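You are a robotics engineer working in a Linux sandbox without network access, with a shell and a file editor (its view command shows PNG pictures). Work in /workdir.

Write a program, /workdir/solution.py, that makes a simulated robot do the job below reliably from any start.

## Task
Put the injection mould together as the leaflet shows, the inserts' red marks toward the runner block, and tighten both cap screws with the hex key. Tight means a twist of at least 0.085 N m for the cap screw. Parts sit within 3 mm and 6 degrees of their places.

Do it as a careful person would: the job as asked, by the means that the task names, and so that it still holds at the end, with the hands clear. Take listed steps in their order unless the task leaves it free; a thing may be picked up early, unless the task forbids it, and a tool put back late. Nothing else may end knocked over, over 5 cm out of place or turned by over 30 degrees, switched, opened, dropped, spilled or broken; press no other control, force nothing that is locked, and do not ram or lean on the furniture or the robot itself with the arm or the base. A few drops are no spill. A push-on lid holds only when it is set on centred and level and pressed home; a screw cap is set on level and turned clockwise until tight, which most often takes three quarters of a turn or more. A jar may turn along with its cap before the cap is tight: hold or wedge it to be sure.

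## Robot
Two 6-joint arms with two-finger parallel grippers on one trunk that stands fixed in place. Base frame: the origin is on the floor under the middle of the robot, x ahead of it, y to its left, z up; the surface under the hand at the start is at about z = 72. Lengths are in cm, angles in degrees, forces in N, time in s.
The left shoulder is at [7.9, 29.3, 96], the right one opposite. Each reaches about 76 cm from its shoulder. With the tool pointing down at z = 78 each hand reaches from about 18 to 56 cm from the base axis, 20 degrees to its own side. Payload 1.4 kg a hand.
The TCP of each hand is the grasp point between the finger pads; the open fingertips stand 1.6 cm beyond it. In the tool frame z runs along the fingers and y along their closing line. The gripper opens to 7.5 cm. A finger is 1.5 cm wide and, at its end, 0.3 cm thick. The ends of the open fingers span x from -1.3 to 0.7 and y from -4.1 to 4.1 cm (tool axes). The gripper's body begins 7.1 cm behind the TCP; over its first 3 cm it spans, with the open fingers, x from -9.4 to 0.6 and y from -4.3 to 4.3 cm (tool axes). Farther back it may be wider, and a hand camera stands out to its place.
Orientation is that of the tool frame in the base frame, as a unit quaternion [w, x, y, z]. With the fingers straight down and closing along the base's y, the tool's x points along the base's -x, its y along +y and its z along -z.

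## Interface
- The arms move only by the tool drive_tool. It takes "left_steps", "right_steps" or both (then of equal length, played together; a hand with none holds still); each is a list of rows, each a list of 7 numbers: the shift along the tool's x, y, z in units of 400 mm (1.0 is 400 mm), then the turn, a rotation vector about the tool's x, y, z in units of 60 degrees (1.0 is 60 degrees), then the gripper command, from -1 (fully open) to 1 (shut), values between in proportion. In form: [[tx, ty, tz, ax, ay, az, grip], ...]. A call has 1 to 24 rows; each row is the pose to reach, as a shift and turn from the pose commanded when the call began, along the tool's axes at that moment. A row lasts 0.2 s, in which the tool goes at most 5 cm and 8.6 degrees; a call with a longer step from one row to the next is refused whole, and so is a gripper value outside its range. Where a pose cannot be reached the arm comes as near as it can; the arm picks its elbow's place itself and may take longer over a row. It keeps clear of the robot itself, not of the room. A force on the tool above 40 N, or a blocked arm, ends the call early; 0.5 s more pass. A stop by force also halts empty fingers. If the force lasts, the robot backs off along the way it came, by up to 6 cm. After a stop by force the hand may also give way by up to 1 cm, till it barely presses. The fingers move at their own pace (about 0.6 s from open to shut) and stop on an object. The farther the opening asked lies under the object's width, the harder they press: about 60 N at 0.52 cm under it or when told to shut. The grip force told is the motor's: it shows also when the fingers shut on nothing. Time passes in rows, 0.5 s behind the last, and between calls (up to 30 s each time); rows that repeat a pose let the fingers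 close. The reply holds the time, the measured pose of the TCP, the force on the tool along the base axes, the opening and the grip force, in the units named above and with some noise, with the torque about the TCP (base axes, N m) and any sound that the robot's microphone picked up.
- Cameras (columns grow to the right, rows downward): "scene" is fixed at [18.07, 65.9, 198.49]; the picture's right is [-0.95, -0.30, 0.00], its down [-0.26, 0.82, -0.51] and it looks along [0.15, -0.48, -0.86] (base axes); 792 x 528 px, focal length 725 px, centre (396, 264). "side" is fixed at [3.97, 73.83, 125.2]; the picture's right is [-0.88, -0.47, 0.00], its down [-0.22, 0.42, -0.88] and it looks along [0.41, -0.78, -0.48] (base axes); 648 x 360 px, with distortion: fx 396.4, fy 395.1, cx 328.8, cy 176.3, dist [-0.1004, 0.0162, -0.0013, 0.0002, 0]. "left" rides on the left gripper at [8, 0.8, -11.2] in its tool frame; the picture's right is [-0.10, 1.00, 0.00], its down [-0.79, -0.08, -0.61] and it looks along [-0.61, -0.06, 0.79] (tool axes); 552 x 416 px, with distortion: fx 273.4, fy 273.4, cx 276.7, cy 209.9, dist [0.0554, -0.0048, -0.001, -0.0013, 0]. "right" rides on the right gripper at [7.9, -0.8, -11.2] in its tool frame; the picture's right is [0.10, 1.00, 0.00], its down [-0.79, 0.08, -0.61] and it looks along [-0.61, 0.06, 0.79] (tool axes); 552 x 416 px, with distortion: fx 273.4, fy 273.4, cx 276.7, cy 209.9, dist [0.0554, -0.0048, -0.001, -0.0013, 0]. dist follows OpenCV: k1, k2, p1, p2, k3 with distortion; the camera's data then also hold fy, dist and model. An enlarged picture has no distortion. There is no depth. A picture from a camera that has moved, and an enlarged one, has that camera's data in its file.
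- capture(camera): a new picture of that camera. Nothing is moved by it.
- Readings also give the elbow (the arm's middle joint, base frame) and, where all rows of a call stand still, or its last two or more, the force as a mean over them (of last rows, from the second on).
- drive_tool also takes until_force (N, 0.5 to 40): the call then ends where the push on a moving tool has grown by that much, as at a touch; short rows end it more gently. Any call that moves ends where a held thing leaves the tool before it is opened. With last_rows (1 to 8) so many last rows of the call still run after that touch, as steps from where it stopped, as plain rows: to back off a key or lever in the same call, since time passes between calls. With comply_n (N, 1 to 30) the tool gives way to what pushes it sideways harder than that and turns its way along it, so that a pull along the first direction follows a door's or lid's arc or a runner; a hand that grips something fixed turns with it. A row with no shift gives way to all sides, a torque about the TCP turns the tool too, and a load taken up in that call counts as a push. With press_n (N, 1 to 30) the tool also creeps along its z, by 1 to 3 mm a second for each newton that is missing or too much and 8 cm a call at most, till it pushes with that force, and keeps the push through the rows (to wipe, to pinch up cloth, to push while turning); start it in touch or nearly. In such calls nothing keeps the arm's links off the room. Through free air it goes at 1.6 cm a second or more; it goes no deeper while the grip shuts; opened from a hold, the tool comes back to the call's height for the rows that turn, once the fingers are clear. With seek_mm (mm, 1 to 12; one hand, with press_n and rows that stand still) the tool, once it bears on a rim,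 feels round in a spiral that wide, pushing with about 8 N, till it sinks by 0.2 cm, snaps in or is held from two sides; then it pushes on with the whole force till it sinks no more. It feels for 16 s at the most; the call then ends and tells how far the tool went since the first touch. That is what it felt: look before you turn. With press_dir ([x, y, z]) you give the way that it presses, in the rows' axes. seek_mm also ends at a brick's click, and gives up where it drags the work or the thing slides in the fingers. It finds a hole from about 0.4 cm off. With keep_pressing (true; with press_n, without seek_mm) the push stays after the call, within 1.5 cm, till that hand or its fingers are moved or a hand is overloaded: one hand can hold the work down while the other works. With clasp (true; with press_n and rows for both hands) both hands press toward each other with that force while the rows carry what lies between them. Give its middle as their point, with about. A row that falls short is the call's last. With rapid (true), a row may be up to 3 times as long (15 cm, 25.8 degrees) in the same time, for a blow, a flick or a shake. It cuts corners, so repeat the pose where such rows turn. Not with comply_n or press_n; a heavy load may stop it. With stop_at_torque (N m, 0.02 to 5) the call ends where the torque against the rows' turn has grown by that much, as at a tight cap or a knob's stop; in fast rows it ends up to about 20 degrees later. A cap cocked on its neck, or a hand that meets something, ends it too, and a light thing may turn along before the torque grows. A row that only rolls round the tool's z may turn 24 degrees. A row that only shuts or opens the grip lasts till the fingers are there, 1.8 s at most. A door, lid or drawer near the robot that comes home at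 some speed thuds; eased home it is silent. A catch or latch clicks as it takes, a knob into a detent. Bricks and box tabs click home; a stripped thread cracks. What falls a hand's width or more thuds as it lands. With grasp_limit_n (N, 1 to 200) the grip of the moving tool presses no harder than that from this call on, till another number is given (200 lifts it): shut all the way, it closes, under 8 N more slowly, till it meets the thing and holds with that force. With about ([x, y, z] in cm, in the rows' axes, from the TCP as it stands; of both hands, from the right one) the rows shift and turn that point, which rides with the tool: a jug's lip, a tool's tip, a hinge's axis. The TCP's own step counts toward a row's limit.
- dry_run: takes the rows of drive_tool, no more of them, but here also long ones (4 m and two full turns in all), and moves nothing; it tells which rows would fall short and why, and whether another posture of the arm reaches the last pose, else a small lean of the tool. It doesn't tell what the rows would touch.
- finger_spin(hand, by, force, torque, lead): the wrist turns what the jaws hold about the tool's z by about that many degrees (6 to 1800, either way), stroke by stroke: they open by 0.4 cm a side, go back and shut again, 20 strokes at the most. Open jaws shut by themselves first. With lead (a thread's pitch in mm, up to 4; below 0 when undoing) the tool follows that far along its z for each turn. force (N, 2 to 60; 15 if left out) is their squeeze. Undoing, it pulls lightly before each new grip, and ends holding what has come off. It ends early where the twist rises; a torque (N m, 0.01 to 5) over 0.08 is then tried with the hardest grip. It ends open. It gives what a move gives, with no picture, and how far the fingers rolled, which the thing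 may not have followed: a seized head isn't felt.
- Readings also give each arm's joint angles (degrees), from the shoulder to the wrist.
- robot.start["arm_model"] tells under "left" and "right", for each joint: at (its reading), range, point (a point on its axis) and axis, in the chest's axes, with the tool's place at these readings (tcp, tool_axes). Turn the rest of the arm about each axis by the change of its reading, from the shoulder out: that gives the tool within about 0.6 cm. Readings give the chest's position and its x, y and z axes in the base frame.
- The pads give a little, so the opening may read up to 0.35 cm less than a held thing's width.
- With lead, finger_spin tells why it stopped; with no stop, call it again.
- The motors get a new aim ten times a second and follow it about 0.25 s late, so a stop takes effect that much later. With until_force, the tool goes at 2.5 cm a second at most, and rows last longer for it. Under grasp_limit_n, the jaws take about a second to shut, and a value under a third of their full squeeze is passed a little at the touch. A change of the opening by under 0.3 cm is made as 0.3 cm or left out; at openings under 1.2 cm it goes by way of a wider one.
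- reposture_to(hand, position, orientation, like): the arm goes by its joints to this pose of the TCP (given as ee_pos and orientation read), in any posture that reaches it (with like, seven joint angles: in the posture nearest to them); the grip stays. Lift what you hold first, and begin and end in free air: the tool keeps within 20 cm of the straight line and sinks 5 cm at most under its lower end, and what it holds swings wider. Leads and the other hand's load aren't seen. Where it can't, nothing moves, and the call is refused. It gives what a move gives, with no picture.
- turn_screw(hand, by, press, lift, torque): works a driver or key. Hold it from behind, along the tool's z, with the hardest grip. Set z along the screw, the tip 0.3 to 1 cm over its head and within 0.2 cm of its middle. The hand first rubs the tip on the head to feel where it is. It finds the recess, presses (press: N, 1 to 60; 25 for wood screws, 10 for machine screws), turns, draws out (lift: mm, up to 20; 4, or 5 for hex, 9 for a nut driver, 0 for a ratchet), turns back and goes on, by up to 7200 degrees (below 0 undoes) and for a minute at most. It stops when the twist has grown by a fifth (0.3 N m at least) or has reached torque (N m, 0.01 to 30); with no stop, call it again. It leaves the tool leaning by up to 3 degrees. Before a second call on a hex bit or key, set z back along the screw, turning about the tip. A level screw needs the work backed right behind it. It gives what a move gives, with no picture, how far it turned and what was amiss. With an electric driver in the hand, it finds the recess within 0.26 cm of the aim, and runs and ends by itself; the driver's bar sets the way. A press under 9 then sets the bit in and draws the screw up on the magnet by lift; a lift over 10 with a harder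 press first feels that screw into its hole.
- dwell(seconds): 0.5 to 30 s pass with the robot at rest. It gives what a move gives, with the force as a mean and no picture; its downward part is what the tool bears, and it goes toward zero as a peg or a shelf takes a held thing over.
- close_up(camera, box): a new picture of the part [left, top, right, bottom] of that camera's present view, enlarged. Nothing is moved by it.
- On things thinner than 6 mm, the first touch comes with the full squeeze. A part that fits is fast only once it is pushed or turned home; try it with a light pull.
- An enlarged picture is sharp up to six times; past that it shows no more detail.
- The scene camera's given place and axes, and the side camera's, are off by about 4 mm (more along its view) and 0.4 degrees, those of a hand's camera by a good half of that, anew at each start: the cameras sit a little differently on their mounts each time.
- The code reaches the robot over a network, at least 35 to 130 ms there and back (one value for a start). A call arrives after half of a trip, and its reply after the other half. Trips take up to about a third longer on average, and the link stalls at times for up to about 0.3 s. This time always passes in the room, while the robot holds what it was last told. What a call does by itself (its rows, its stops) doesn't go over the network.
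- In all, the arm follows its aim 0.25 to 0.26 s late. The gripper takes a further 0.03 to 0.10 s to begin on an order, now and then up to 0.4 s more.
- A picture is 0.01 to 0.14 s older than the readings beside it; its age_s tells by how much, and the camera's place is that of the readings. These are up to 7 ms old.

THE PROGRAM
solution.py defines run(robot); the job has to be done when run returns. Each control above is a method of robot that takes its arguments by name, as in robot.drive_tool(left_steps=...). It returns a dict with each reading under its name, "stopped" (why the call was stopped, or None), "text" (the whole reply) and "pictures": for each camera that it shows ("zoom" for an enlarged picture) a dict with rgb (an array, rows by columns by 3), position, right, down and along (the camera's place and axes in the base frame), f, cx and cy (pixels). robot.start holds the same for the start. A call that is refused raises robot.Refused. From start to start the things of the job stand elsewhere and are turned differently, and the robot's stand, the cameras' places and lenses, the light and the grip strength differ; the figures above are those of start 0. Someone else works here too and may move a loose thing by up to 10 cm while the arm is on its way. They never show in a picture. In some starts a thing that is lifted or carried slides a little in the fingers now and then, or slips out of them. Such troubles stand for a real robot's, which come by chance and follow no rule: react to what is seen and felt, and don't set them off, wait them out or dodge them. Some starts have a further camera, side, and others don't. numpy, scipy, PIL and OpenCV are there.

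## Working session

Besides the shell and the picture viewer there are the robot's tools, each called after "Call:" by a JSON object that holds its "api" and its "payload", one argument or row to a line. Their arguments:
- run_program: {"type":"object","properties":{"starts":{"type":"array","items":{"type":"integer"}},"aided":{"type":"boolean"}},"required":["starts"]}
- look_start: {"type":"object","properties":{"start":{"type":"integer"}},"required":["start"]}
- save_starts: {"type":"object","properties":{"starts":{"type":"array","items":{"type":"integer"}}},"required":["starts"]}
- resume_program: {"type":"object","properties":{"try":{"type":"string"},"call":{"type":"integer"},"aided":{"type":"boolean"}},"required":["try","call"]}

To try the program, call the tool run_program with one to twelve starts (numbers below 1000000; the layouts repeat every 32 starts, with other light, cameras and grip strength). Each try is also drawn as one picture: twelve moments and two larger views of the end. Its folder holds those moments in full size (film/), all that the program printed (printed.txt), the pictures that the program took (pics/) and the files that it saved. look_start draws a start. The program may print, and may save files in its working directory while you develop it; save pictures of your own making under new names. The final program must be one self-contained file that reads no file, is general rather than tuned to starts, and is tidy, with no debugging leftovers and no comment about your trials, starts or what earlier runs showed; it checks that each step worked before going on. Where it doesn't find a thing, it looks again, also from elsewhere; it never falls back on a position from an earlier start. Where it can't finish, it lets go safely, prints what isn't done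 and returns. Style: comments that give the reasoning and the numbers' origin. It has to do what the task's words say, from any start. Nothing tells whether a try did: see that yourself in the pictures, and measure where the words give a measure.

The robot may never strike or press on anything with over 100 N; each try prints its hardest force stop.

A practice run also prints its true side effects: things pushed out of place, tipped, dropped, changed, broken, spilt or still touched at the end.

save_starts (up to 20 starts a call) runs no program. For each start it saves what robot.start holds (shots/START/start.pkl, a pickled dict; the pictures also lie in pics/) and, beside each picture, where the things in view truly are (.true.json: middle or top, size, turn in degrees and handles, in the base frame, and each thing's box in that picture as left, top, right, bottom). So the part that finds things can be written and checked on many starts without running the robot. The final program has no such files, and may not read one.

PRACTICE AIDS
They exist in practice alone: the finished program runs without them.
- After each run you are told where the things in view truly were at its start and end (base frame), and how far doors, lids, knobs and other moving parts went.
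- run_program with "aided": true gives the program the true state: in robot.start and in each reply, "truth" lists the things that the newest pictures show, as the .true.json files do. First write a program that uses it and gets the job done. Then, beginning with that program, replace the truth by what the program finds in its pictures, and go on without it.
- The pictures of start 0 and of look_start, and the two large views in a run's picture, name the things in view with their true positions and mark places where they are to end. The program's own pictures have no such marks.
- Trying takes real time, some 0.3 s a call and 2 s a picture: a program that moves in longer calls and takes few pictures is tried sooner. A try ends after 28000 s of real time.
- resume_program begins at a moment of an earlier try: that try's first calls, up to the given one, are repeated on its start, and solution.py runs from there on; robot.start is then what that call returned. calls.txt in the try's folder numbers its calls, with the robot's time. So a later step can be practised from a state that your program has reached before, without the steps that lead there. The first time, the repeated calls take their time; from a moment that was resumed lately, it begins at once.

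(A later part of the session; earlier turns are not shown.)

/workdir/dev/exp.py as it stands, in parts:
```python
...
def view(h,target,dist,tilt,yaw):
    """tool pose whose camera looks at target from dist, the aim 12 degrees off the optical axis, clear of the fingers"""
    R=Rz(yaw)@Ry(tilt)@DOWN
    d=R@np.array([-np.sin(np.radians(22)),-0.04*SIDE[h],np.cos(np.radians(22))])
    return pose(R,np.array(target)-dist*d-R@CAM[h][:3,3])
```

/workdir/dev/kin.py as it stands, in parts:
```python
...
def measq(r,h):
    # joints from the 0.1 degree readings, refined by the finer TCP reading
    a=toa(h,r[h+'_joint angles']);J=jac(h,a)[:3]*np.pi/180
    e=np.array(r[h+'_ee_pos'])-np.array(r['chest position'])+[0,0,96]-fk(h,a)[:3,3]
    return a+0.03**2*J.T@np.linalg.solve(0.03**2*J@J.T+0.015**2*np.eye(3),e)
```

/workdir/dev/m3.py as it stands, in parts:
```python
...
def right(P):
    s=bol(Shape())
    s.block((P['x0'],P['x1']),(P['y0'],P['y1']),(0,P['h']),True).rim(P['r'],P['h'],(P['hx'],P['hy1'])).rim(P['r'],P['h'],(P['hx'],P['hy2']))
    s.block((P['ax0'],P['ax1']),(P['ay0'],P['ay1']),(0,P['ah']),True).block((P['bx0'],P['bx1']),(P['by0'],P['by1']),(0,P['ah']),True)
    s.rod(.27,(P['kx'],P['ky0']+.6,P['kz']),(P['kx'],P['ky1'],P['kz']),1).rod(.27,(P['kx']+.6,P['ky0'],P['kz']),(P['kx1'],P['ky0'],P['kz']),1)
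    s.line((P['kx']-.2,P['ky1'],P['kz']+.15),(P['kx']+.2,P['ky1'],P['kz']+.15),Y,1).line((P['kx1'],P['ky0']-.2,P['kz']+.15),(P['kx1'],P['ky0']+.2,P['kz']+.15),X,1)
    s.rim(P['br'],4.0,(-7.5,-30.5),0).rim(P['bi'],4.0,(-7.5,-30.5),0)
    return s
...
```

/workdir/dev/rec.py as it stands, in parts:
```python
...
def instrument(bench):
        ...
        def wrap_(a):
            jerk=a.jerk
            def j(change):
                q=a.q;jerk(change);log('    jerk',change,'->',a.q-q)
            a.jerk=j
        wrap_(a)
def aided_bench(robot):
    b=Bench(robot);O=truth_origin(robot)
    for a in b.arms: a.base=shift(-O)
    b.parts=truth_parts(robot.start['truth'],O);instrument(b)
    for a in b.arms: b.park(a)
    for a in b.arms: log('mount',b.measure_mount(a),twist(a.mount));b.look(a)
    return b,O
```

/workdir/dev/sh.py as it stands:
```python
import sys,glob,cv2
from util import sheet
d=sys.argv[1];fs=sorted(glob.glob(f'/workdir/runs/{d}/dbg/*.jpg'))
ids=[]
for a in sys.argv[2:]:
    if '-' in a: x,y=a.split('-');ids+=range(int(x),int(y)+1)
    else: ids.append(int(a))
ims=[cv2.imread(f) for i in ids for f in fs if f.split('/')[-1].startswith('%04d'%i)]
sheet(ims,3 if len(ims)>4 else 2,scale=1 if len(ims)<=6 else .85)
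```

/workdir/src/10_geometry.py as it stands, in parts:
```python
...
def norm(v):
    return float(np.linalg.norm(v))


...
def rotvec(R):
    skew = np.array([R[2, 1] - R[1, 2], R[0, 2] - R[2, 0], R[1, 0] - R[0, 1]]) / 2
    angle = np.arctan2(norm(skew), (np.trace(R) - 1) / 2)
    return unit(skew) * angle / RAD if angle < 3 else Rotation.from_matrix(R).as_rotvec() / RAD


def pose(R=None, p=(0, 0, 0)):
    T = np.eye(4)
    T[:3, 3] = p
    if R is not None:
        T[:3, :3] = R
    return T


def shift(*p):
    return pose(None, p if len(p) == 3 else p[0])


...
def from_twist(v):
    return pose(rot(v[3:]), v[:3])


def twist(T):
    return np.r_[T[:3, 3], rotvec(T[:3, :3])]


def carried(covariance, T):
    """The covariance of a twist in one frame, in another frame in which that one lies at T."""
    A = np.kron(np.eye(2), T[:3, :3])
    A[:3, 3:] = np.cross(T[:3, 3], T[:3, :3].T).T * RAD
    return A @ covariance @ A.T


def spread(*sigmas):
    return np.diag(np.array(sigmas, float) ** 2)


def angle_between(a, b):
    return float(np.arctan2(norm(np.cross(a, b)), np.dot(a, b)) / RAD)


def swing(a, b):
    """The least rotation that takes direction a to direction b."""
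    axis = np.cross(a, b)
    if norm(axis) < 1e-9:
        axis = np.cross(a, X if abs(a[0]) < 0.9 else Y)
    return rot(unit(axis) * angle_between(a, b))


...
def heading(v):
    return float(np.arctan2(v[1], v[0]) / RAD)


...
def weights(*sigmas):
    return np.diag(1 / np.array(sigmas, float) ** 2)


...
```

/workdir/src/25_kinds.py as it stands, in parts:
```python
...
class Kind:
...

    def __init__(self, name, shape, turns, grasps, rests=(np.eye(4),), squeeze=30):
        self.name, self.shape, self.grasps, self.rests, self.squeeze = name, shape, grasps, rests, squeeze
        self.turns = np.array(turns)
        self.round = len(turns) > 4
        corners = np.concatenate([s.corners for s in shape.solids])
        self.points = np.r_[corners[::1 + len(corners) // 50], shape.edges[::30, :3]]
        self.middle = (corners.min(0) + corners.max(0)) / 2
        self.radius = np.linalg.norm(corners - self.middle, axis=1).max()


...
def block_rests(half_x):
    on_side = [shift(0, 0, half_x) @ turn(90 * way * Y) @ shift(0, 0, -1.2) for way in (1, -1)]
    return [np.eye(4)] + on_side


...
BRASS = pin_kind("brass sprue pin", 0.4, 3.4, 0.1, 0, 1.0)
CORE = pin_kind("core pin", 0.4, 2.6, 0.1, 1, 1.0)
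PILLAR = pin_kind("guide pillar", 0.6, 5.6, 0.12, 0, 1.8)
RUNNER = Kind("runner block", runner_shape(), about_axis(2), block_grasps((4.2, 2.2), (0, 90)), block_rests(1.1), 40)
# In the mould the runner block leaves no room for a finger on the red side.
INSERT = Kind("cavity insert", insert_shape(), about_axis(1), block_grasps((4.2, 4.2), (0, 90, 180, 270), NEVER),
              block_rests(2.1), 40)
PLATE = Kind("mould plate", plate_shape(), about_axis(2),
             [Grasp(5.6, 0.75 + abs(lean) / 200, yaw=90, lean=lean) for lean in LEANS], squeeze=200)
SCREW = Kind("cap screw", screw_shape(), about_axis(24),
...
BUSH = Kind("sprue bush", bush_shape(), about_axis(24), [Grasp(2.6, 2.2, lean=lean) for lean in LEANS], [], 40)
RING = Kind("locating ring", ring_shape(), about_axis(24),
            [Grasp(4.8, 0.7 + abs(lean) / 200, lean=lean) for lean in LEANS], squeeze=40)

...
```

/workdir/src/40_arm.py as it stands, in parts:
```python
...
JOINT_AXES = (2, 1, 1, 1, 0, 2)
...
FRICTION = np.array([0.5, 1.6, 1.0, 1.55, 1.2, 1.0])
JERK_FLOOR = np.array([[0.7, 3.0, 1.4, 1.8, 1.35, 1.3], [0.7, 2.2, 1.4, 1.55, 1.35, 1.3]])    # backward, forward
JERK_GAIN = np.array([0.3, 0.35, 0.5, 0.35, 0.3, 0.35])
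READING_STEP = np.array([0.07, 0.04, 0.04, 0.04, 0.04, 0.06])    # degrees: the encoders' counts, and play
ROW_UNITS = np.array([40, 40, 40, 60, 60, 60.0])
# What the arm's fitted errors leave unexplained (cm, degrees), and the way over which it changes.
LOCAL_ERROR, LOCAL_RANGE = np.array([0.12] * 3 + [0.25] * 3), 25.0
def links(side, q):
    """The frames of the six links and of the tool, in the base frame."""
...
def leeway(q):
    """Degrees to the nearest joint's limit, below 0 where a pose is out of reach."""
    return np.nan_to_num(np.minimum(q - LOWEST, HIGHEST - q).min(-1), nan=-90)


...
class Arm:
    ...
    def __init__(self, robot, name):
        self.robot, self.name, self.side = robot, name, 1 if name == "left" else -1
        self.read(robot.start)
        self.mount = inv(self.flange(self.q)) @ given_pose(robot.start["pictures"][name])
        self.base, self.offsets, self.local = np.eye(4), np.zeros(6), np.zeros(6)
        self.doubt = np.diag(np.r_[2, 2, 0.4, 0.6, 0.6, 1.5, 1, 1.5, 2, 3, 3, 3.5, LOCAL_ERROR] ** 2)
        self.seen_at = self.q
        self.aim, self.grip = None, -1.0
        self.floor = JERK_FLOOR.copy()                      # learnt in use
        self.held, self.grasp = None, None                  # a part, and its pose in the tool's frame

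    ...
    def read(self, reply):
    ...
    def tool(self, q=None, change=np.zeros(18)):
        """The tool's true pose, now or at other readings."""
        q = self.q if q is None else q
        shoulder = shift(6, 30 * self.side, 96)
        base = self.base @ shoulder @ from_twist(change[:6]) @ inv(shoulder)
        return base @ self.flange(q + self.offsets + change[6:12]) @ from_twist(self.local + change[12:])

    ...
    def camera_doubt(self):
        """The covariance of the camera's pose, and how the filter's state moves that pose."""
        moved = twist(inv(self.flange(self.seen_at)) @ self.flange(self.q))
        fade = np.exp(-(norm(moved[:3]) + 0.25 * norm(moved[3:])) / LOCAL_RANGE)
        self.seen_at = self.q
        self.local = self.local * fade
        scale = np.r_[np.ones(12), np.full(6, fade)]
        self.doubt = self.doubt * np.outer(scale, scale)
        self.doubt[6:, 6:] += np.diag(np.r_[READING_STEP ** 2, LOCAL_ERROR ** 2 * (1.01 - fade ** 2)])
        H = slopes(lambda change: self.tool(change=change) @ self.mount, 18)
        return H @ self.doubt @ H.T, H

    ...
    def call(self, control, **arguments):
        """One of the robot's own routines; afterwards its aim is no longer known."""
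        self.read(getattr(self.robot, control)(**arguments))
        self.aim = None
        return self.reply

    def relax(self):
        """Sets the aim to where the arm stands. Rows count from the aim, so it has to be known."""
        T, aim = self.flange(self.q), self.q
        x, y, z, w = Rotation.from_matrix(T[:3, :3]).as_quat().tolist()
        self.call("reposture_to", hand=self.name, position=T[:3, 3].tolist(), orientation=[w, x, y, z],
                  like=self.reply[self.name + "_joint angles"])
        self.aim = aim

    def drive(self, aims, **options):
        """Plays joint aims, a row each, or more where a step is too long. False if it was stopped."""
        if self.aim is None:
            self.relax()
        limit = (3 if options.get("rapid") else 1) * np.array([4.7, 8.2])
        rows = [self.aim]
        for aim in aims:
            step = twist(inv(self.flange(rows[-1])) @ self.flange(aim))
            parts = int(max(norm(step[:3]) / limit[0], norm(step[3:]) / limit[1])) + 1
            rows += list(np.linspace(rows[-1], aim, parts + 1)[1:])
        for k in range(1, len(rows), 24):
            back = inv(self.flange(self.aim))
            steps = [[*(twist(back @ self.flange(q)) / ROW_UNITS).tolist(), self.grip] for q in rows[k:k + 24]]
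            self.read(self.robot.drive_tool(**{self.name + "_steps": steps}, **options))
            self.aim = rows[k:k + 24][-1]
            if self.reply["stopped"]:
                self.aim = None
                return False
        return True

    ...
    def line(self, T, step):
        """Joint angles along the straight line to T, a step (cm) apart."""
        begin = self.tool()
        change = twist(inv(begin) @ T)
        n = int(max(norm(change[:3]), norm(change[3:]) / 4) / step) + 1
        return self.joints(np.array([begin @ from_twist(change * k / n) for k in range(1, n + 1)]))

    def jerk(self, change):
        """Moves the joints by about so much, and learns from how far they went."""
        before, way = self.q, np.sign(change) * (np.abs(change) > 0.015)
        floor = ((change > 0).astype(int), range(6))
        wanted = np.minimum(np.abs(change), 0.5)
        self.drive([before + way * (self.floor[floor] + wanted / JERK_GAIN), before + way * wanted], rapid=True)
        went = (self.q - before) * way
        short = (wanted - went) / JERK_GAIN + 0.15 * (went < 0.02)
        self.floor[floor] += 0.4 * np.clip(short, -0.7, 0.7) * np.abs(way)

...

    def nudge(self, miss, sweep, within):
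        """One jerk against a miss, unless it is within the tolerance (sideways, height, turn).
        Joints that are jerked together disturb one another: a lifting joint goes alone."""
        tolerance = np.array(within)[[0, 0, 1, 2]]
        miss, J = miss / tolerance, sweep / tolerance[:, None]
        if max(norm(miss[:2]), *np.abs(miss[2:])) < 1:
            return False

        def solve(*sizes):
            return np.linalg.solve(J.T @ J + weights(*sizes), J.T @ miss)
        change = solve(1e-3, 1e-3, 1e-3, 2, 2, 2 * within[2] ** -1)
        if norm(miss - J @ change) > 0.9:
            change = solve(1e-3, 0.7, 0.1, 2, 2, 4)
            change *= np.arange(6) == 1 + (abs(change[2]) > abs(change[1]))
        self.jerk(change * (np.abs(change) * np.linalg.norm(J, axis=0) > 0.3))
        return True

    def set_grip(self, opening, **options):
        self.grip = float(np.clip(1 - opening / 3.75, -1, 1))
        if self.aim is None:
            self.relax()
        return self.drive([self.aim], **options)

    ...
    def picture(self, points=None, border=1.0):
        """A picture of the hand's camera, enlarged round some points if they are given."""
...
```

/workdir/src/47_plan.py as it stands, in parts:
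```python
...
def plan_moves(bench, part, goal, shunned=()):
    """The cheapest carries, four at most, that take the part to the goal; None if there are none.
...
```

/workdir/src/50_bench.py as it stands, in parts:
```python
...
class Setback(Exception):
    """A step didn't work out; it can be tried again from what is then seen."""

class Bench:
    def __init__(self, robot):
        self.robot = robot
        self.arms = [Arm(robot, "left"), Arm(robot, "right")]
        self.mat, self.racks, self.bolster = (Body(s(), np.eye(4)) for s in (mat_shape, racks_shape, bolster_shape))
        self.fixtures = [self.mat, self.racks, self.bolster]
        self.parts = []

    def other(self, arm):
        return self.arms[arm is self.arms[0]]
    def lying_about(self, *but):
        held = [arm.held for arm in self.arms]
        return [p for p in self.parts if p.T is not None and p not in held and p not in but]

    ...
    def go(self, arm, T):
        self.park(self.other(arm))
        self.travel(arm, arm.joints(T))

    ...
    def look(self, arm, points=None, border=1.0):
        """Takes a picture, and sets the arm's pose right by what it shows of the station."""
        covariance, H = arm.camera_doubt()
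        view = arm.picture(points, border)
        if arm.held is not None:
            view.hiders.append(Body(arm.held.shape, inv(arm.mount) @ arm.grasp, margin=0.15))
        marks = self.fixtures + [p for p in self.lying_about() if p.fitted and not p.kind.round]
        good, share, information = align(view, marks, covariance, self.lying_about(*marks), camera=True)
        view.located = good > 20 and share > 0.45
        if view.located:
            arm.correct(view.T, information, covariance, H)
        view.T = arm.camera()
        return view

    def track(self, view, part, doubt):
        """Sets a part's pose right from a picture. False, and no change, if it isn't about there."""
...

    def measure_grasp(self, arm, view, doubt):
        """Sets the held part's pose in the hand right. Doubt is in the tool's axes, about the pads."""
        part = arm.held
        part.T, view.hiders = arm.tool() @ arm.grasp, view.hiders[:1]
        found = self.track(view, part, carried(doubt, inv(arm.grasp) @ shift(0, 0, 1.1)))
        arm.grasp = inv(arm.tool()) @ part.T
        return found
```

View /tmp/a.png

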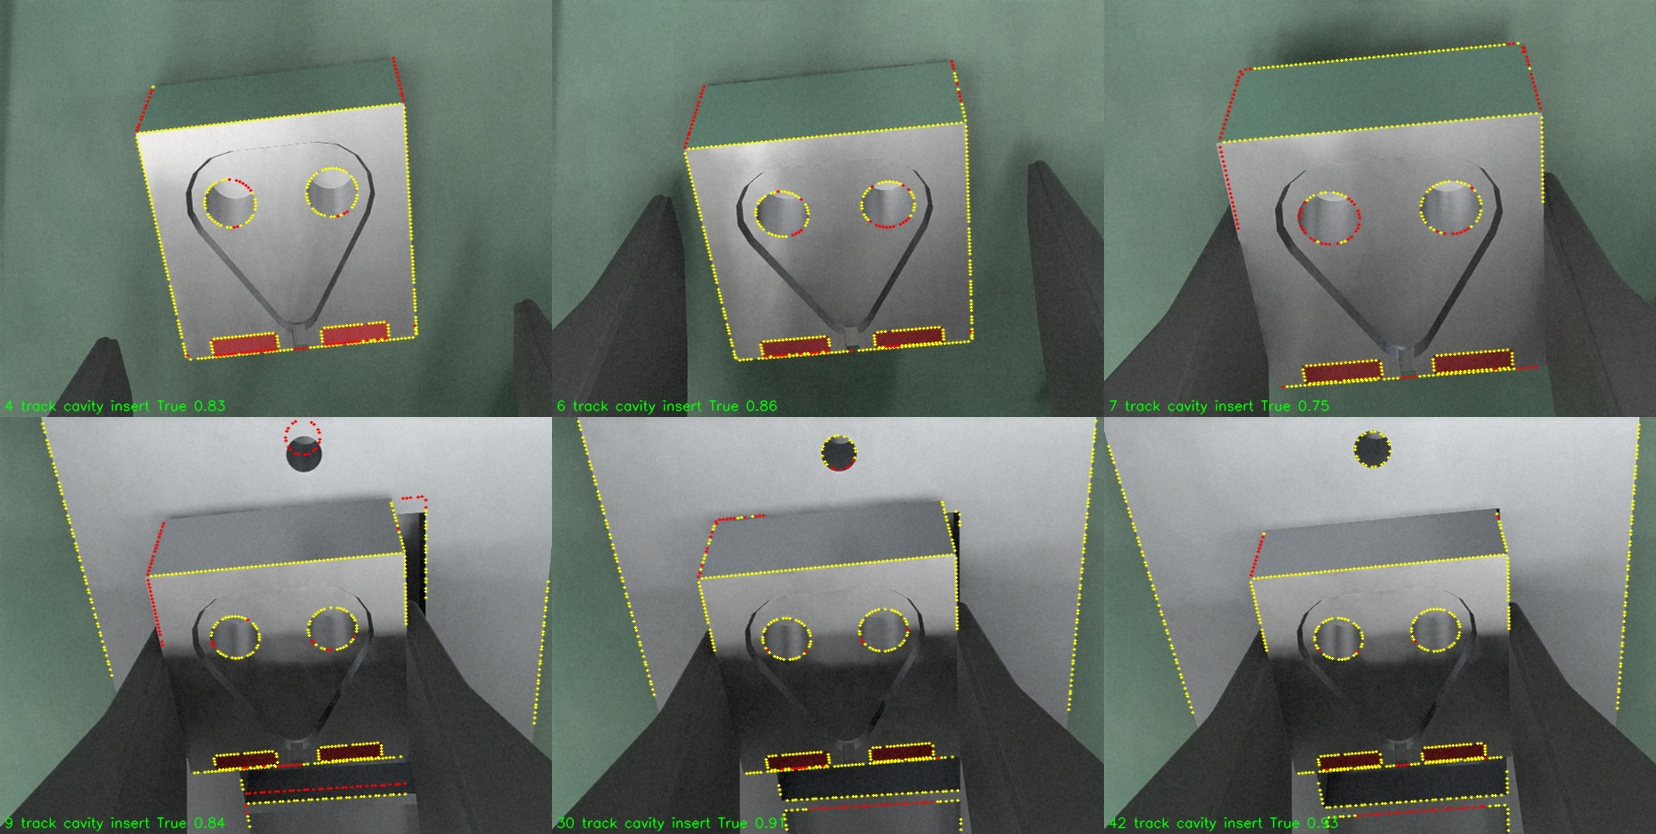

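```bash
cd /workdir && grep look runs/012_start10/log.txt | awk 'NR<14 || NR%9==0' | cut -c1-120; ./p dev/sh.py 012_start10 8 9 60 100 150 170
```

```text
  look left t=9.3 ok=True 313/349 [-0.04 -0.91  0.4   4.15  0.19  1.12]
  look right t=10.5 ok=True 488/492 [ 0.23  0.18 -0.14 -0.91  0.16 -2.29]
  look left t=16.1 ok=True 321/326 [-0.07  1.15 -0.42 -0.29  0.61 -0.07]
  look left t=16.1 ok=True 118/138 [-0.01  0.01 -0.06  0.09  0.13 -0.02]
  look left t=18.5 ok=True 52/87 [ 0.03 -0.02  0.01  0.03  0.02 -0.02]
  look left t=20.3 ok=True 29/56 [ 0.02 -0.02  0.01 -0.02  0.02  0.06]
  look left t=32.1 ok=True 347/353 [-0.16  0.04  0.19 -0.07 -0.16  0.01]
  look left t=34.0 ok=True 52/57 [ 0.03 -0.02  0.02 -0.03 -0.06  0.  ]
  look left t=35.5 ok=True 43/47 [ 0.02 -0.02  0.02 -0.03 -0.04  0.02]
  look left t=36.6 ok=True 44/47 [ 0.05 -0.05  0.03 -0.03  0.    0.07]
  look left t=37.7 ok=True 42/47 [ 0.02 -0.02  0.01 -0.02 -0.03  0.05]
  look left t=38.7 ok=True 44/47 [-0.02  0.01 -0.   -0.03 -0.09 -0.01]
  look left t=39.8 ok=True 37/40 [ 0.02 -0.03  0.01 -0.03 -0.03  0.03]
  look left t=45.3 ok=True 38/38 [ 0.   -0.02  0.01 -0.03 -0.06  0.03]
  look left t=59.1 ok=True 40/40 [-0.   -0.02  0.   -0.02 -0.04  0.02]
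  look left t=74.6 ok=True 47/47 [-0.   -0.02 -0.   -0.02 -0.05  0.03]
  look left t=87.7 ok=True 54/54 [-0.05  0.03  0.   -0.02 -0.08 -0.04]
  look left t=101.0 ok=True 47/47 [-0.01 -0.   -0.01 -0.01 -0.05 -0.  ]
  look left t=117.6 ok=True 50/50 [-0.   -0.01 -0.   -0.01 -0.03  0.01]
  look left t=130.9 ok=True 46/46 [ 0.02 -0.02  0.   -0.02 -0.   -0.02]
  look left t=147.1 ok=True 53/53 [-0.   -0.01 -0.   -0.01 -0.02  0.01]
  look left t=163.6 ok=True 48/48 [-0.03  0.01 -0.   -0.06 -0.1  -0.05]
  look left t=177.8 ok=False 19/36 [-0.  0.  0.  0.  0.  0.]
  look left t=191.0 ok=False 19/35 [-0.  0.  0.  0.  0.  0.]
  look left t=208.5 ok=True 22/44 [0.04 0.02 0.02 0.07 0.19 0.05]
  look left t=222.2 ok=True 36/59 [-0.01  0.06  0.02  0.06  0.11  0.06]
  look left t=238.1 ok=True 33/33 [-0.04  0.09  0.01  0.08  0.11  0.  ]
  look left t=252.7 ok=True 55/57 [0.03 0.08 0.04 0.1  0.24 0.  ]
  look left t=270.2 ok=True 62/62 [ 0.05  0.1   0.05  0.1   0.27 -0.05]
  look left t=289.0 ok=True 45/45 [0.04 0.01 0.02 0.09 0.17 0.06]
  look left t=303.3 ok=True 67/67 [ 0.    0.09 -0.02  0.09  0.15 -0.03]
```

View /tmp/a.png

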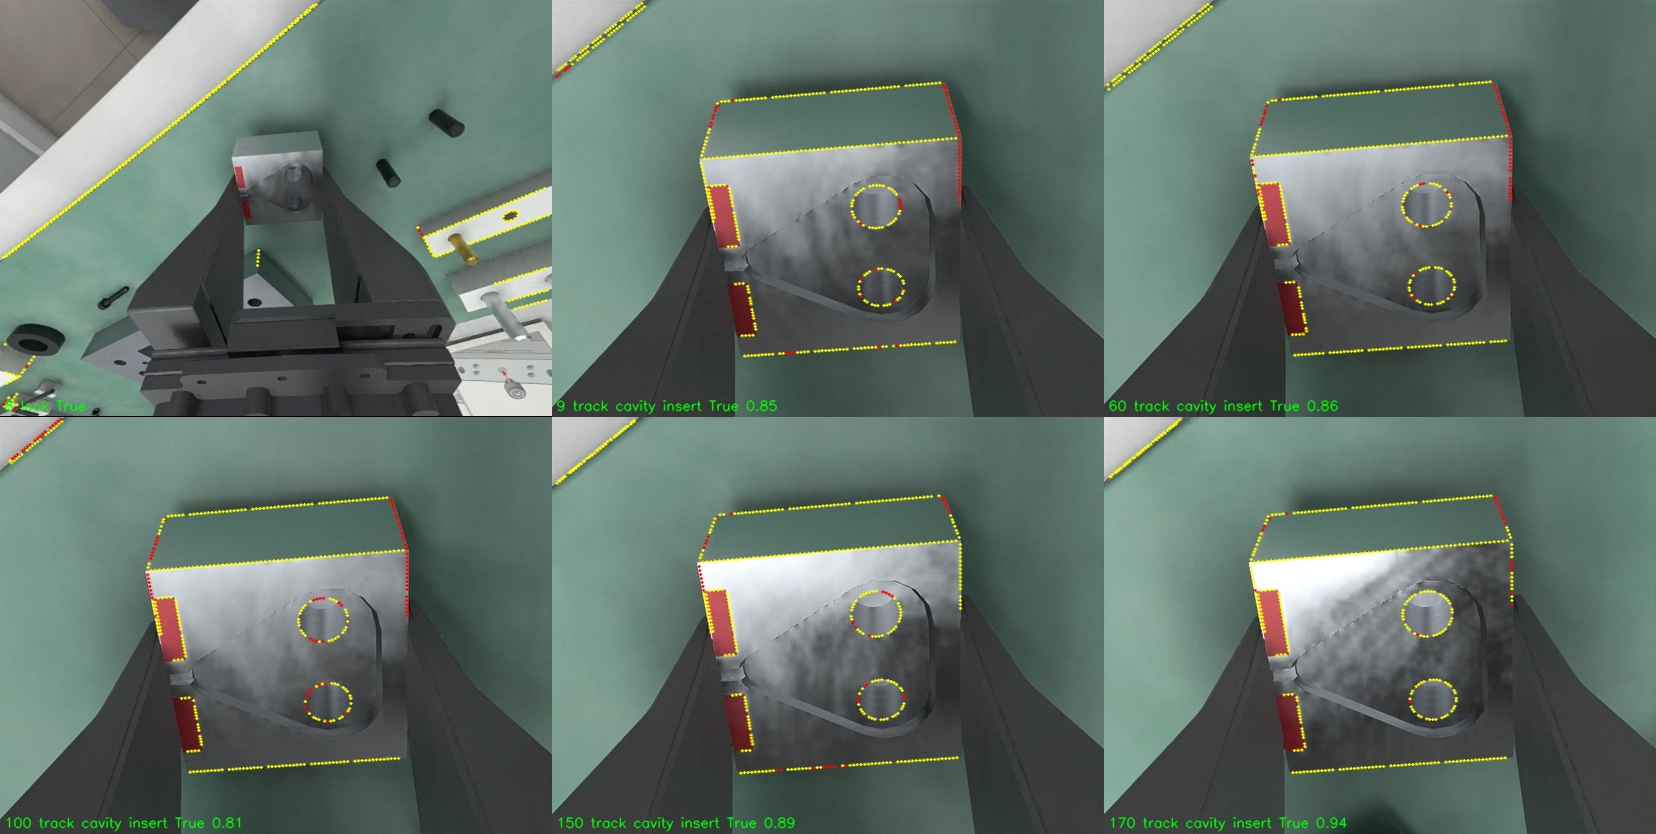

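```bash
cd /workdir && cat > /tmp/h.py <<'E'
from lib import *
import kin
for run in ('006_start20','007_start20'):
  log=pickle.load(open(f'/workdir/runs/{run}/log.pkl','rb'))
  for h,side in(('left',1),('right',-1)):
    E=[];Tq=[]
    for l in log:
        r=l[-1];aim=l[2][h] if run[2]=='6' else l[1][h][-1]
        q=kin.measq(r,h);F=links(side,q);tcp=F[-1][:3,3]
        f=np.array(r[h+'_force']);t=np.array(r[h+'_ft_torque'])
        Tq.append([F[j][:3,JOINT_AXES[j]]@(t+np.cross((tcp-F[j][:3,3])/100,f)) for j in range(6)]);E.append(q-aim)
    E=np.array(E);Tq=np.array(Tq)
    print(run,h)
    for j in range(6):
        c=np.polyfit(E[:,j],Tq[:,j],1);print(j,c.round(3),'Nm/rad',round(c[0]/RAD,1),'res',np.std(Tq[:,j]-np.polyval(c,E[:,j])).round(3))
E
./p /tmp/h.py
```

```text
006_start20 left
0 [ 0.34 -0.02] Nm/rad 19.7 res 0.158
1 [ 0.  -0.1] Nm/rad 0.1 res 0.263
2 [1.36 0.17] Nm/rad 77.7 res 0.479
3 [-0.08 -0.04] Nm/rad -4.8 res 0.487
4 [ 0.07 -0.02] Nm/rad 4.0 res 0.106
5 [ 0.03 -0.  ] Nm/rad 1.8 res 0.056
006_start20 right
0 [0.45 0.02] Nm/rad 26.0 res 0.221
1 [0.04 0.04] Nm/rad 2.3 res 0.432
2 [1.14 0.3 ] Nm/rad 65.2 res 0.561
3 [0.24 0.26] Nm/rad 13.8 res 0.519
4 [ 0.05 -0.  ] Nm/rad 2.9 res 0.103
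5 [0.06 0.01] Nm/rad 3.2 res 0.043
007_start20 left
0 [ 0.38 -0.04] Nm/rad 21.9 res 0.147
1 [0.13 0.01] Nm/rad 7.4 res 0.224
2 [ 0.94 -0.07] Nm/rad 53.9 res 0.335
3 [ 0.43 -0.07] Nm/rad 24.5 res 0.283
4 [ 0.13 -0.02] Nm/rad 7.7 res 0.114
5 [0.07 0.02] Nm/rad 3.9 res 0.046
007_start20 right
0 [0.53 0.  ] Nm/rad 30.3 res 0.196
1 [ 0.51 -0.03] Nm/rad 29.4 res 0.363
2 [ 1.19 -0.07] Nm/rad 68.0 res 0.448
3 [ 0.18 -0.05] Nm/rad 10.4 res 0.38
4 [ 0.02 -0.  ] Nm/rad 1.0 res 0.109
5 [0.06 0.01] Nm/rad 3.6 res 0.041
```

```bash
cd /workdir && python3 - <<'E'
p='src/40_arm.py';s=open(p).read()
s=s.replace("READING_STEP = np.array([0.07, 0.04, 0.04, 0.04, 0.04, 0.06])    # degrees: the encoders' counts, and play\n","SOFTNESS = np.array([0.7, 0.7, 0.7, 3.0, 5.7, 5.7])    # degrees by which a joint gives under 1 N m\n")
s=s.replace('''        fade = np.exp(-(norm(moved[:3]) + 0.25 * norm(moved[3:])) / LOCAL_RANGE)
        self.seen_at = self.q
''','''        fade = np.exp(-(norm(moved[:3]) + 0.25 * norm(moved[3:])) / LOCAL_RANGE - self.unrest)
        self.seen_at, self.unrest = self.q, 0.01
''')
s=s.replace('''        self.doubt[6:, 6:] += np.diag(np.r_[READING_STEP ** 2, LOCAL_ERROR ** 2 * (1.01 - fade ** 2)])
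''','''        self.doubt[12:, 12:] += np.diag(LOCAL_ERROR ** 2) * (1 - fade ** 2)
''')
s=s.replace("        self.seen_at = self.q\n        self.aim","        self.seen_at, self.unrest = self.q, 0.0             # play and flex change at every move\n        self.aim")
s=s.replace('''        self.aim = None
        return self.reply
''','''        self.aim, self.unrest = None, self.unrest + 1
        return self.reply
''')
s=s.replace('''        rows = [self.aim]
        for aim in aims:
''','''        rows = [self.aim]
        self.unrest += 0.15 if options.get("rapid") else 0.6
        for aim in aims:
            aim = aim + self.sag(aim)
''')
s=s.replace('''    def drive(self, aims''','''    def sag(self, q):
        """How far the joints give under the weight of what is held: the motors carry only the arm."""
        if self.held is None:
            return 0
        frames = links(self.side, q + self.offsets)
        middle = at(frames[-1] @ self.grasp, self.held.kind.middle)
        levers = [np.cross(F[:3, axis], middle - F[:3, 3])[2] / 100 for F, axis in zip(frames, JOINT_AXES)]
        return self.held.kind.weight * SOFTNESS * levers

    def drive(self, aims''')
s=s.replace('''        if self.aim is None:
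            self.relax()
        return self.drive([self.aim], **options)''','''        return self.drive([self.q], **options)''')
a=s.index('    def nudge(');b=s.index('    def set_grip')
s=s[:a]+'''    def nudge(self, miss, sweep, within):
        """One jerk of the wrist against a miss (two ways and a turn), unless that is within the tolerance."""
        tolerance = np.array(within)[[0, 0, 1]]
        miss, J = miss / tolerance, sweep[:, 3:] / tolerance[:, None]
        if max(norm(miss[:2]), abs(miss[2])) < 1:
            return False
        change = np.linalg.solve(J.T @ J + weights(2, 2, 2), J.T @ miss)
        self.jerk(np.r_[0, 0, 0, change * (np.abs(change) * np.linalg.norm(J, axis=0) > 0.35)])
        return True

'''+s[b:]
s=s.replace("self.floor[floor] += 0.4 * np.clip(short, -0.7, 0.7) * np.abs(way)","self.floor[floor] += 0.35 * np.clip(short, -0.7, 0.7) * np.abs(way)\n        self.floor += 0.03 * (JERK_FLOOR - self.floor)")
open(p,'w').write(s)

p='src/25_kinds.py';s=open(p).read()
s=s.replace("rests=(np.eye(4),), squeeze=30):\n        self.name, self.shape, self.grasps, self.rests, self.squeeze = name, shape, grasps, rests, squeeze","rests=(np.eye(4),), weight=0.0):\n        self.name, self.shape, self.grasps, self.rests, self.weight = name, shape, grasps, rests, weight")
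s=s.replace("block_rests(1.1), 40)","block_rests(1.1), 1.0)").replace("block_rests(2.1), 40)","block_rests(2.1), 2.0)").replace("squeeze=200)","weight=4.0)").replace("[], 40)","[], 0.4)").replace("squeeze=40)","weight=0.7)")
open(p,'w').write(s)

p='src/50_bench.py';s=open(p).read()
s=s.replace('''        marks = self.fixtures + [p for p in self.lying_about() if p.fitted and not p.kind.round]
''','''        # A scrap of the mat's edge in an enlarged picture would mislead more than it tells.
        marks = self.fixtures[points is not None:] + [p for p in self.lying_about() if p.fitted and not p.kind.round]
''')
a=s.index('    def measure_grasp')
s=s[:a]+'''    def measure_grasp(self, arm, view):
        """Sets the held part's pose in the hand right. False if it isn't seen there any more."""
        part, view.hiders = arm.held, view.hiders[:1]
        fits = []
        for doubt in (HELD_FAST, SLIPPED):
            part.T = arm.tool() @ arm.gripped
            if self.track(view, part, carried(doubt, inv(arm.gripped) @ shift(PADS))):
                fits.append((part.match - 0.12 * (doubt is SLIPPED), doubt is SLIPPED, part.T))
                if part.match > 0.8:
                    break
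        if fits:
            _, slipped, part.T = max(fits, key=lambda f: f[0])
            arm.grasp = inv(arm.tool()) @ part.T
            if slipped:
                arm.gripped = arm.grasp
        return bool(fits)
'''
s=s.replace('''class Bench:
''','''PADS = np.array([0, 0, 1.1])       # where the fingers hold things, in the tool's frame
# How a held part may lie off the pose in which it was gripped, about the pads: it can't move along the closing line.
HELD_FAST, SLIPPED = spread(0.06, 0.03, 0.04, 0.5, 1.2, 0.6), spread(0.25, 0.04, 0.3, 1, 7, 1.5)


class Bench:
''')
open(p,'w').write(s)
E
cat > src/60_handling.py <<'E'
# ---------------------------------------------------------------- taking a part and putting it somewhere

def raised(T, rise=HOVER):
    return shift(0, 0, rise) @ T


def resting_doubt(part, sideways, turned):
    """How unsure a lying part's pose is: it stays on what it rests on."""
    return carried(spread(sideways, sideways, 0.05, 0.8, 0.8, turned), inv(part.T) @ shift(part.middle()))


def slide(arm, T, step=0.6, **options):
    path = arm.line(T, step)
    if leeway(path).min() < -2:
        raise Setback(f"the {arm.name} arm can't reach there")
    return arm.follow(path, **options)


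def rise(arm, height=HOVER):
    slide(arm, raised(arm.tool(), height), 0.8)


def close_in(arm, T, locate, sideways, height):
    """Brings the pads to their place at T(), looking again after every step."""
    lag = np.zeros(3)
    for _ in range(8):
        miss = arm.miss(T(), PADS)
        if abs(miss[2]) > height or norm(miss[:2]) > 0.5 or abs(miss[3]) > 5:
            target = shift(lag) @ T()
            slide(arm, target)
            lag = 0.5 * lag + 0.6 * arm.miss(target, PADS)[:3]
        elif not arm.nudge(miss[[0, 1, 3]], arm.sweep(PADS)[[0, 1, 3]], (sideways, 2.0)):
            return
        locate()


def take(bench, part, move):
    arm, G = move.arm, move.grasp.G
    part.T = move.begin
    arm.set_grip(move.opening[0])
    bench.go(arm, raised(part.T @ G))
    bench.look(arm)

    def locate(doubt=0.08):
        if not bench.track(arm.picture(part.points()), part, resting_doubt(part, doubt, 12 * doubt)):
            raise Setback(f"the {part.kind.name} isn't where it was")
    locate(0.35)
    # First to where the fingertips are just over the part, then down round it.
    over = part.points()[:, 2].max() + 0.45 - at(part.T @ G, [(0.6, 0, 1.6), (-0.5, 0, 1.6)])[:, 2].min()
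    close_in(arm, lambda: raised(part.T @ G, over), locate, 0.15, 0.4)
    close_in(arm, lambda: part.T @ G, locate, 0.12, 0.13)
    arm.set_grip(0)
    if abs(arm.opening - move.grasp.width + 0.1) > 0.3:
        raise Setback(f"the fingers didn't close on the {part.kind.name}")
    # Closing centres the part and turns it square to the pads; the rest stays as it was seen.
    off = twist(inv(shift(PADS)) @ inv(arm.tool()) @ part.T @ G @ shift(PADS)) * (1, 0, 1, 0, 1, 0)
    arm.held = part
    arm.grasp = arm.gripped = shift(PADS) @ from_twist(off) @ inv(shift(PADS)) @ inv(G)
    rise(arm)
    if not bench.measure_grasp(arm, arm.picture(at(arm.tool() @ arm.grasp, part.kind.points), 0.8)):
        raise Setback(f"the {part.kind.name} isn't held as it should be")


def watch(bench, arm):
    """A picture that shows both the held part and what is under it."""
    points = at(arm.tool() @ arm.grasp, arm.held.kind.points)
    if not bench.measure_grasp(arm, bench.look(arm, np.r_[points, points - Z], 1.4)):
        raise Setback(f"the {arm.held.kind.name} has left the fingers")


def line_up(bench, arm, T, within):
    """Brings the held part to where the shoulder alone will lower it onto T. On a straight way
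    down the joints break loose one after another, and the part strays by 2 or 3 mm; a single
    joint's arc is slanted, but sure."""
    lag = np.zeros(3)
    for _ in range(18):
        watch(bench, arm)
        foot, held = arm.grasp[:3, 3], arm.held
        sweep, miss = arm.sweep(foot), arm.miss(T @ inv(arm.grasp), foot)
        slant = sweep[:3, 1] / sweep[2, 1]
        landing = np.array([[1, 0, -slant[0], 0], [0, 1, -slant[1], 0], [0, 0, 0, 1]])
        gap = held.points()[:, 2].min() - T[2, 3]
        if not 0.08 < gap < 0.8 or norm((landing @ miss)[:2]) > 0.5 or angle_between(held.T[:3, 2], T[:3, 2]) > 2:
            target = shift(0.4 * slant + lag) @ T @ inv(arm.grasp)
            if gap < 1.2:
                slide(arm, raised(target, 1.3))
            slide(arm, target)
            lag = 0.5 * lag + 0.6 * arm.miss(target, foot)[:3]
        elif not arm.nudge(landing @ miss, landing @ sweep, within):
            break
    return -miss[2]


def shaken(aims, size, roll=0.0):
    """The aims with a circling of the wrist laid over them, by so many degrees more than its friction."""
    phase = np.arange(len(aims))[:, None] * np.pi / 4 - (0, np.pi / 2, 0)
    circling = np.clip(1.42 * np.cos(phase * (1, 1, 1.5)), -1, 1) * (FRICTION[3:] + size) * (1, 1, roll)
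    return aims + np.pad(circling, ((0, 0), (3, 0)))


def dip(arm, depth, shake=0.0, roll=0.0):
    """Lowers the shoulder's aim by a depth: each cm that is blocked presses with about 4 N."""
    shoulder = np.eye(6)[1]
    step = shoulder * depth / -arm.sweep(arm.grasp[:3, 3])[2, 1]
    aims = arm.q + shoulder * FRICTION[1] + np.outer([0.3, 0.6, 1, 1], step)
    if shake:
        aims = np.r_[aims, shaken(np.tile(aims[-1], (16, 1)), shake, roll), aims[-1:]]
    arm.drive(aims)


def press_down(arm, T, roll):
    """Lowers the held part along its guide to a little under T, shaking it so that it can't wedge."""
    path = arm.line(raised(T, -0.5) @ inv(arm.grasp), 0.2)
    aims = np.r_[path, np.tile(path[-1], (6, 1))] + np.sign(path[-1] - arm.q) * FRICTION * (0, 1, 1, 0, 0, 0)
    arm.drive([*shaken(aims, 0.1, roll), aims[-1]])


def let_go(arm, opening):
    part, arm.held = arm.held, None
    part.T = arm.tool() @ arm.grasp
    arm.drive([arm.q])
    arm.set_grip(opening)
    rise(arm)


def fit_in(bench, move, guide):
    """Puts the held part into the mould; it meets its guide so far over its place."""
    arm, part, goal = move.arm, move.arm.held, move.end
    roll = 0.0 if part.kind.round else 1.0
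    bench.go(arm, raised(goal) @ inv(arm.grasp))
    bench.look(arm)
    for attempt in range(5):
        gap = line_up(bench, arm, raised(goal, guide), (0.05, 3.0 if part.kind.round else 0.35))
        dip(arm, gap + 0.9, 0.3, roll)
        watch(bench, arm)
        if part.T[2, 3] - goal[2, 3] < guide - 0.2:
            for _ in range(3):
                if part.T[2, 3] - goal[2, 3] < 0.1:
                    break
                press_down(arm, goal, roll)
                watch(bench, arm)
            if part.T[2, 3] - goal[2, 3] < 0.3:
                break
        rise(arm, goal[2, 3] + guide + 1.5 - part.T[2, 3])
    else:
        raise Setback(f"the {part.kind.name} doesn't go in")
    let_go(arm, move.opening[1])
    bench.look(arm)
    part.T = goal
    if not bench.track(bench.look(arm, part.points(), 1.5), part, spread(0.03, 0.03, 0.2, 0.5, 0.5, 0.7)):
        raise Setback(f"the {part.kind.name} isn't in its place")
    part.fitted = True


def lay_down(bench, move):
    arm, part = move.arm, move.arm.held
    bench.go(arm, raised(move.end) @ inv(arm.grasp))
    bench.look(arm)
    if not bench.measure_grasp(arm, arm.picture(at(arm.tool() @ arm.grasp, part.kind.points), 0.8)):
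        raise Setback(f"the {part.kind.name} has left the fingers")
    slide(arm, raised(move.end, 0.3) @ inv(arm.grasp))
    bench.look(arm)
    dip(arm, at(arm.tool() @ arm.grasp, part.kind.points)[:, 2].min() + 0.4)
    let_go(arm, move.opening[1])
    part.T = shift(*(part.T[:2, 3] - move.end[:2, 3]), 0) @ move.end
    bench.look(arm)
    if not bench.track(arm.picture(part.points()), part, resting_doubt(part, 0.2, 4)):
        raise Setback(f"the {part.kind.name} didn't stay as it was laid")
E
python3 - <<'E'
p='/workdir/dev/rec.py';s=open(p).read()
s=s.replace('''            a.jerk=j
''','''            a.jerk=j
            follow=a.follow
            def f(path,**k):
                q=a.q;r=follow(path,**k);path=np.array(list(path));t=a.tool(path[-1])
                MOVES.append((a.name,a.held.kind.name if a.held else None,q,path,a.q,a.sag(a.q)))
                log('    follow',len(path),path[-1]-q,'err',a.q-path[-1],'tip',(a.tool()[:3,3]-t[:3,3]),a.reply['stopped'] or '');return r
            a.follow=f
''')
s+='''
MOVES=[]
def trace(*names):
    import lib
    for n in names:
        def w(fn,n):
            def g(*a,**k):
                log('>',n,*[x.kind.name for x in a if isinstance(x,Part)]);r=fn(*a,**k)
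                arm=[x for x in a if isinstance(x,Arm)]
                if arm and arm[0].held is not None: T=arm[0].tool()@arm[0].grasp;log('<',n,T[:3,3],rotvec(swing(Z,T[:3,2]))[:2],round(heading(T[:3,0]),1),arm[0].reply[arm[0].name+'_force'],'t',arm[0].reply['time'])
                return r
            return g
        f=w(getattr(lib,n),n);setattr(lib,n,f);globals()[n]=f
def fix_parts(b):
    for p in b.parts:
        if p.kind is BRASS: p.T=shift(2,25.1,.4)
        if p.kind is PILLAR: p.T=shift(*min(PILLAR_RACK_HOLES,key=lambda h:abs(h[1]-p.T[1,3])),.4)
        if p.kind is BUSH: p.T=shift(-7.5,-30.5,1.17)
'''
open(p,'w').write(s)
E
cat > solution.py <<'E'
import sys; sys.path.insert(0,'/workdir/dev')
import rec;from rec import *
rec.trace('take','fit_in','lay_down','line_up','dip','press_down','let_go','watch');from rec import *
def run(robot):
    b,O=aided_bench(robot);fix_parts(b)
    steps=[(BRASS,shift(0,0,.4),1.2),(RUNNER,pose(rot(90*Z),(0,0,1.6)),2.2)]+[(INSERT,pose(rot(90*s*Z),(0,3.6*s,1.6)),1.2) for s in(-1,1)]+[(CORE,shift(*h,2.8),1.0) for h in CORE_HOLES]+[(PILLAR,shift(*h,.4),2.4) for h in PILLAR_HOLES]+[(PLATE,shift(0,0,4),2.0),(BUSH,shift(0,0,4),1.4),(RING,shift(0,0,5.4),1.4)]
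    try:
      for kind,goal,guide in steps:
        t=b.arms[0].reply['time'];t=max(a.reply['time'] for a in b.arms)
        part=[p for p in b.parts if p.kind is kind and not p.fitted][0];s=''
        while not part.fitted:
            move=plan_moves(b,part,goal)[0];s+=move.arm.name[0]
            take(b,part,move)
            if move.last: fit_in(b,move,guide)
            else: lay_down(b,move)
        print(kind.name,s,round(move.arm.reply['time']-t),part.T[:3,3])
    except Setback as e: print('SETBACK',e)
    finally: pickle.dump(MOVES,open('moves.pkl','wb'))
E
```

```text
(no output)
```

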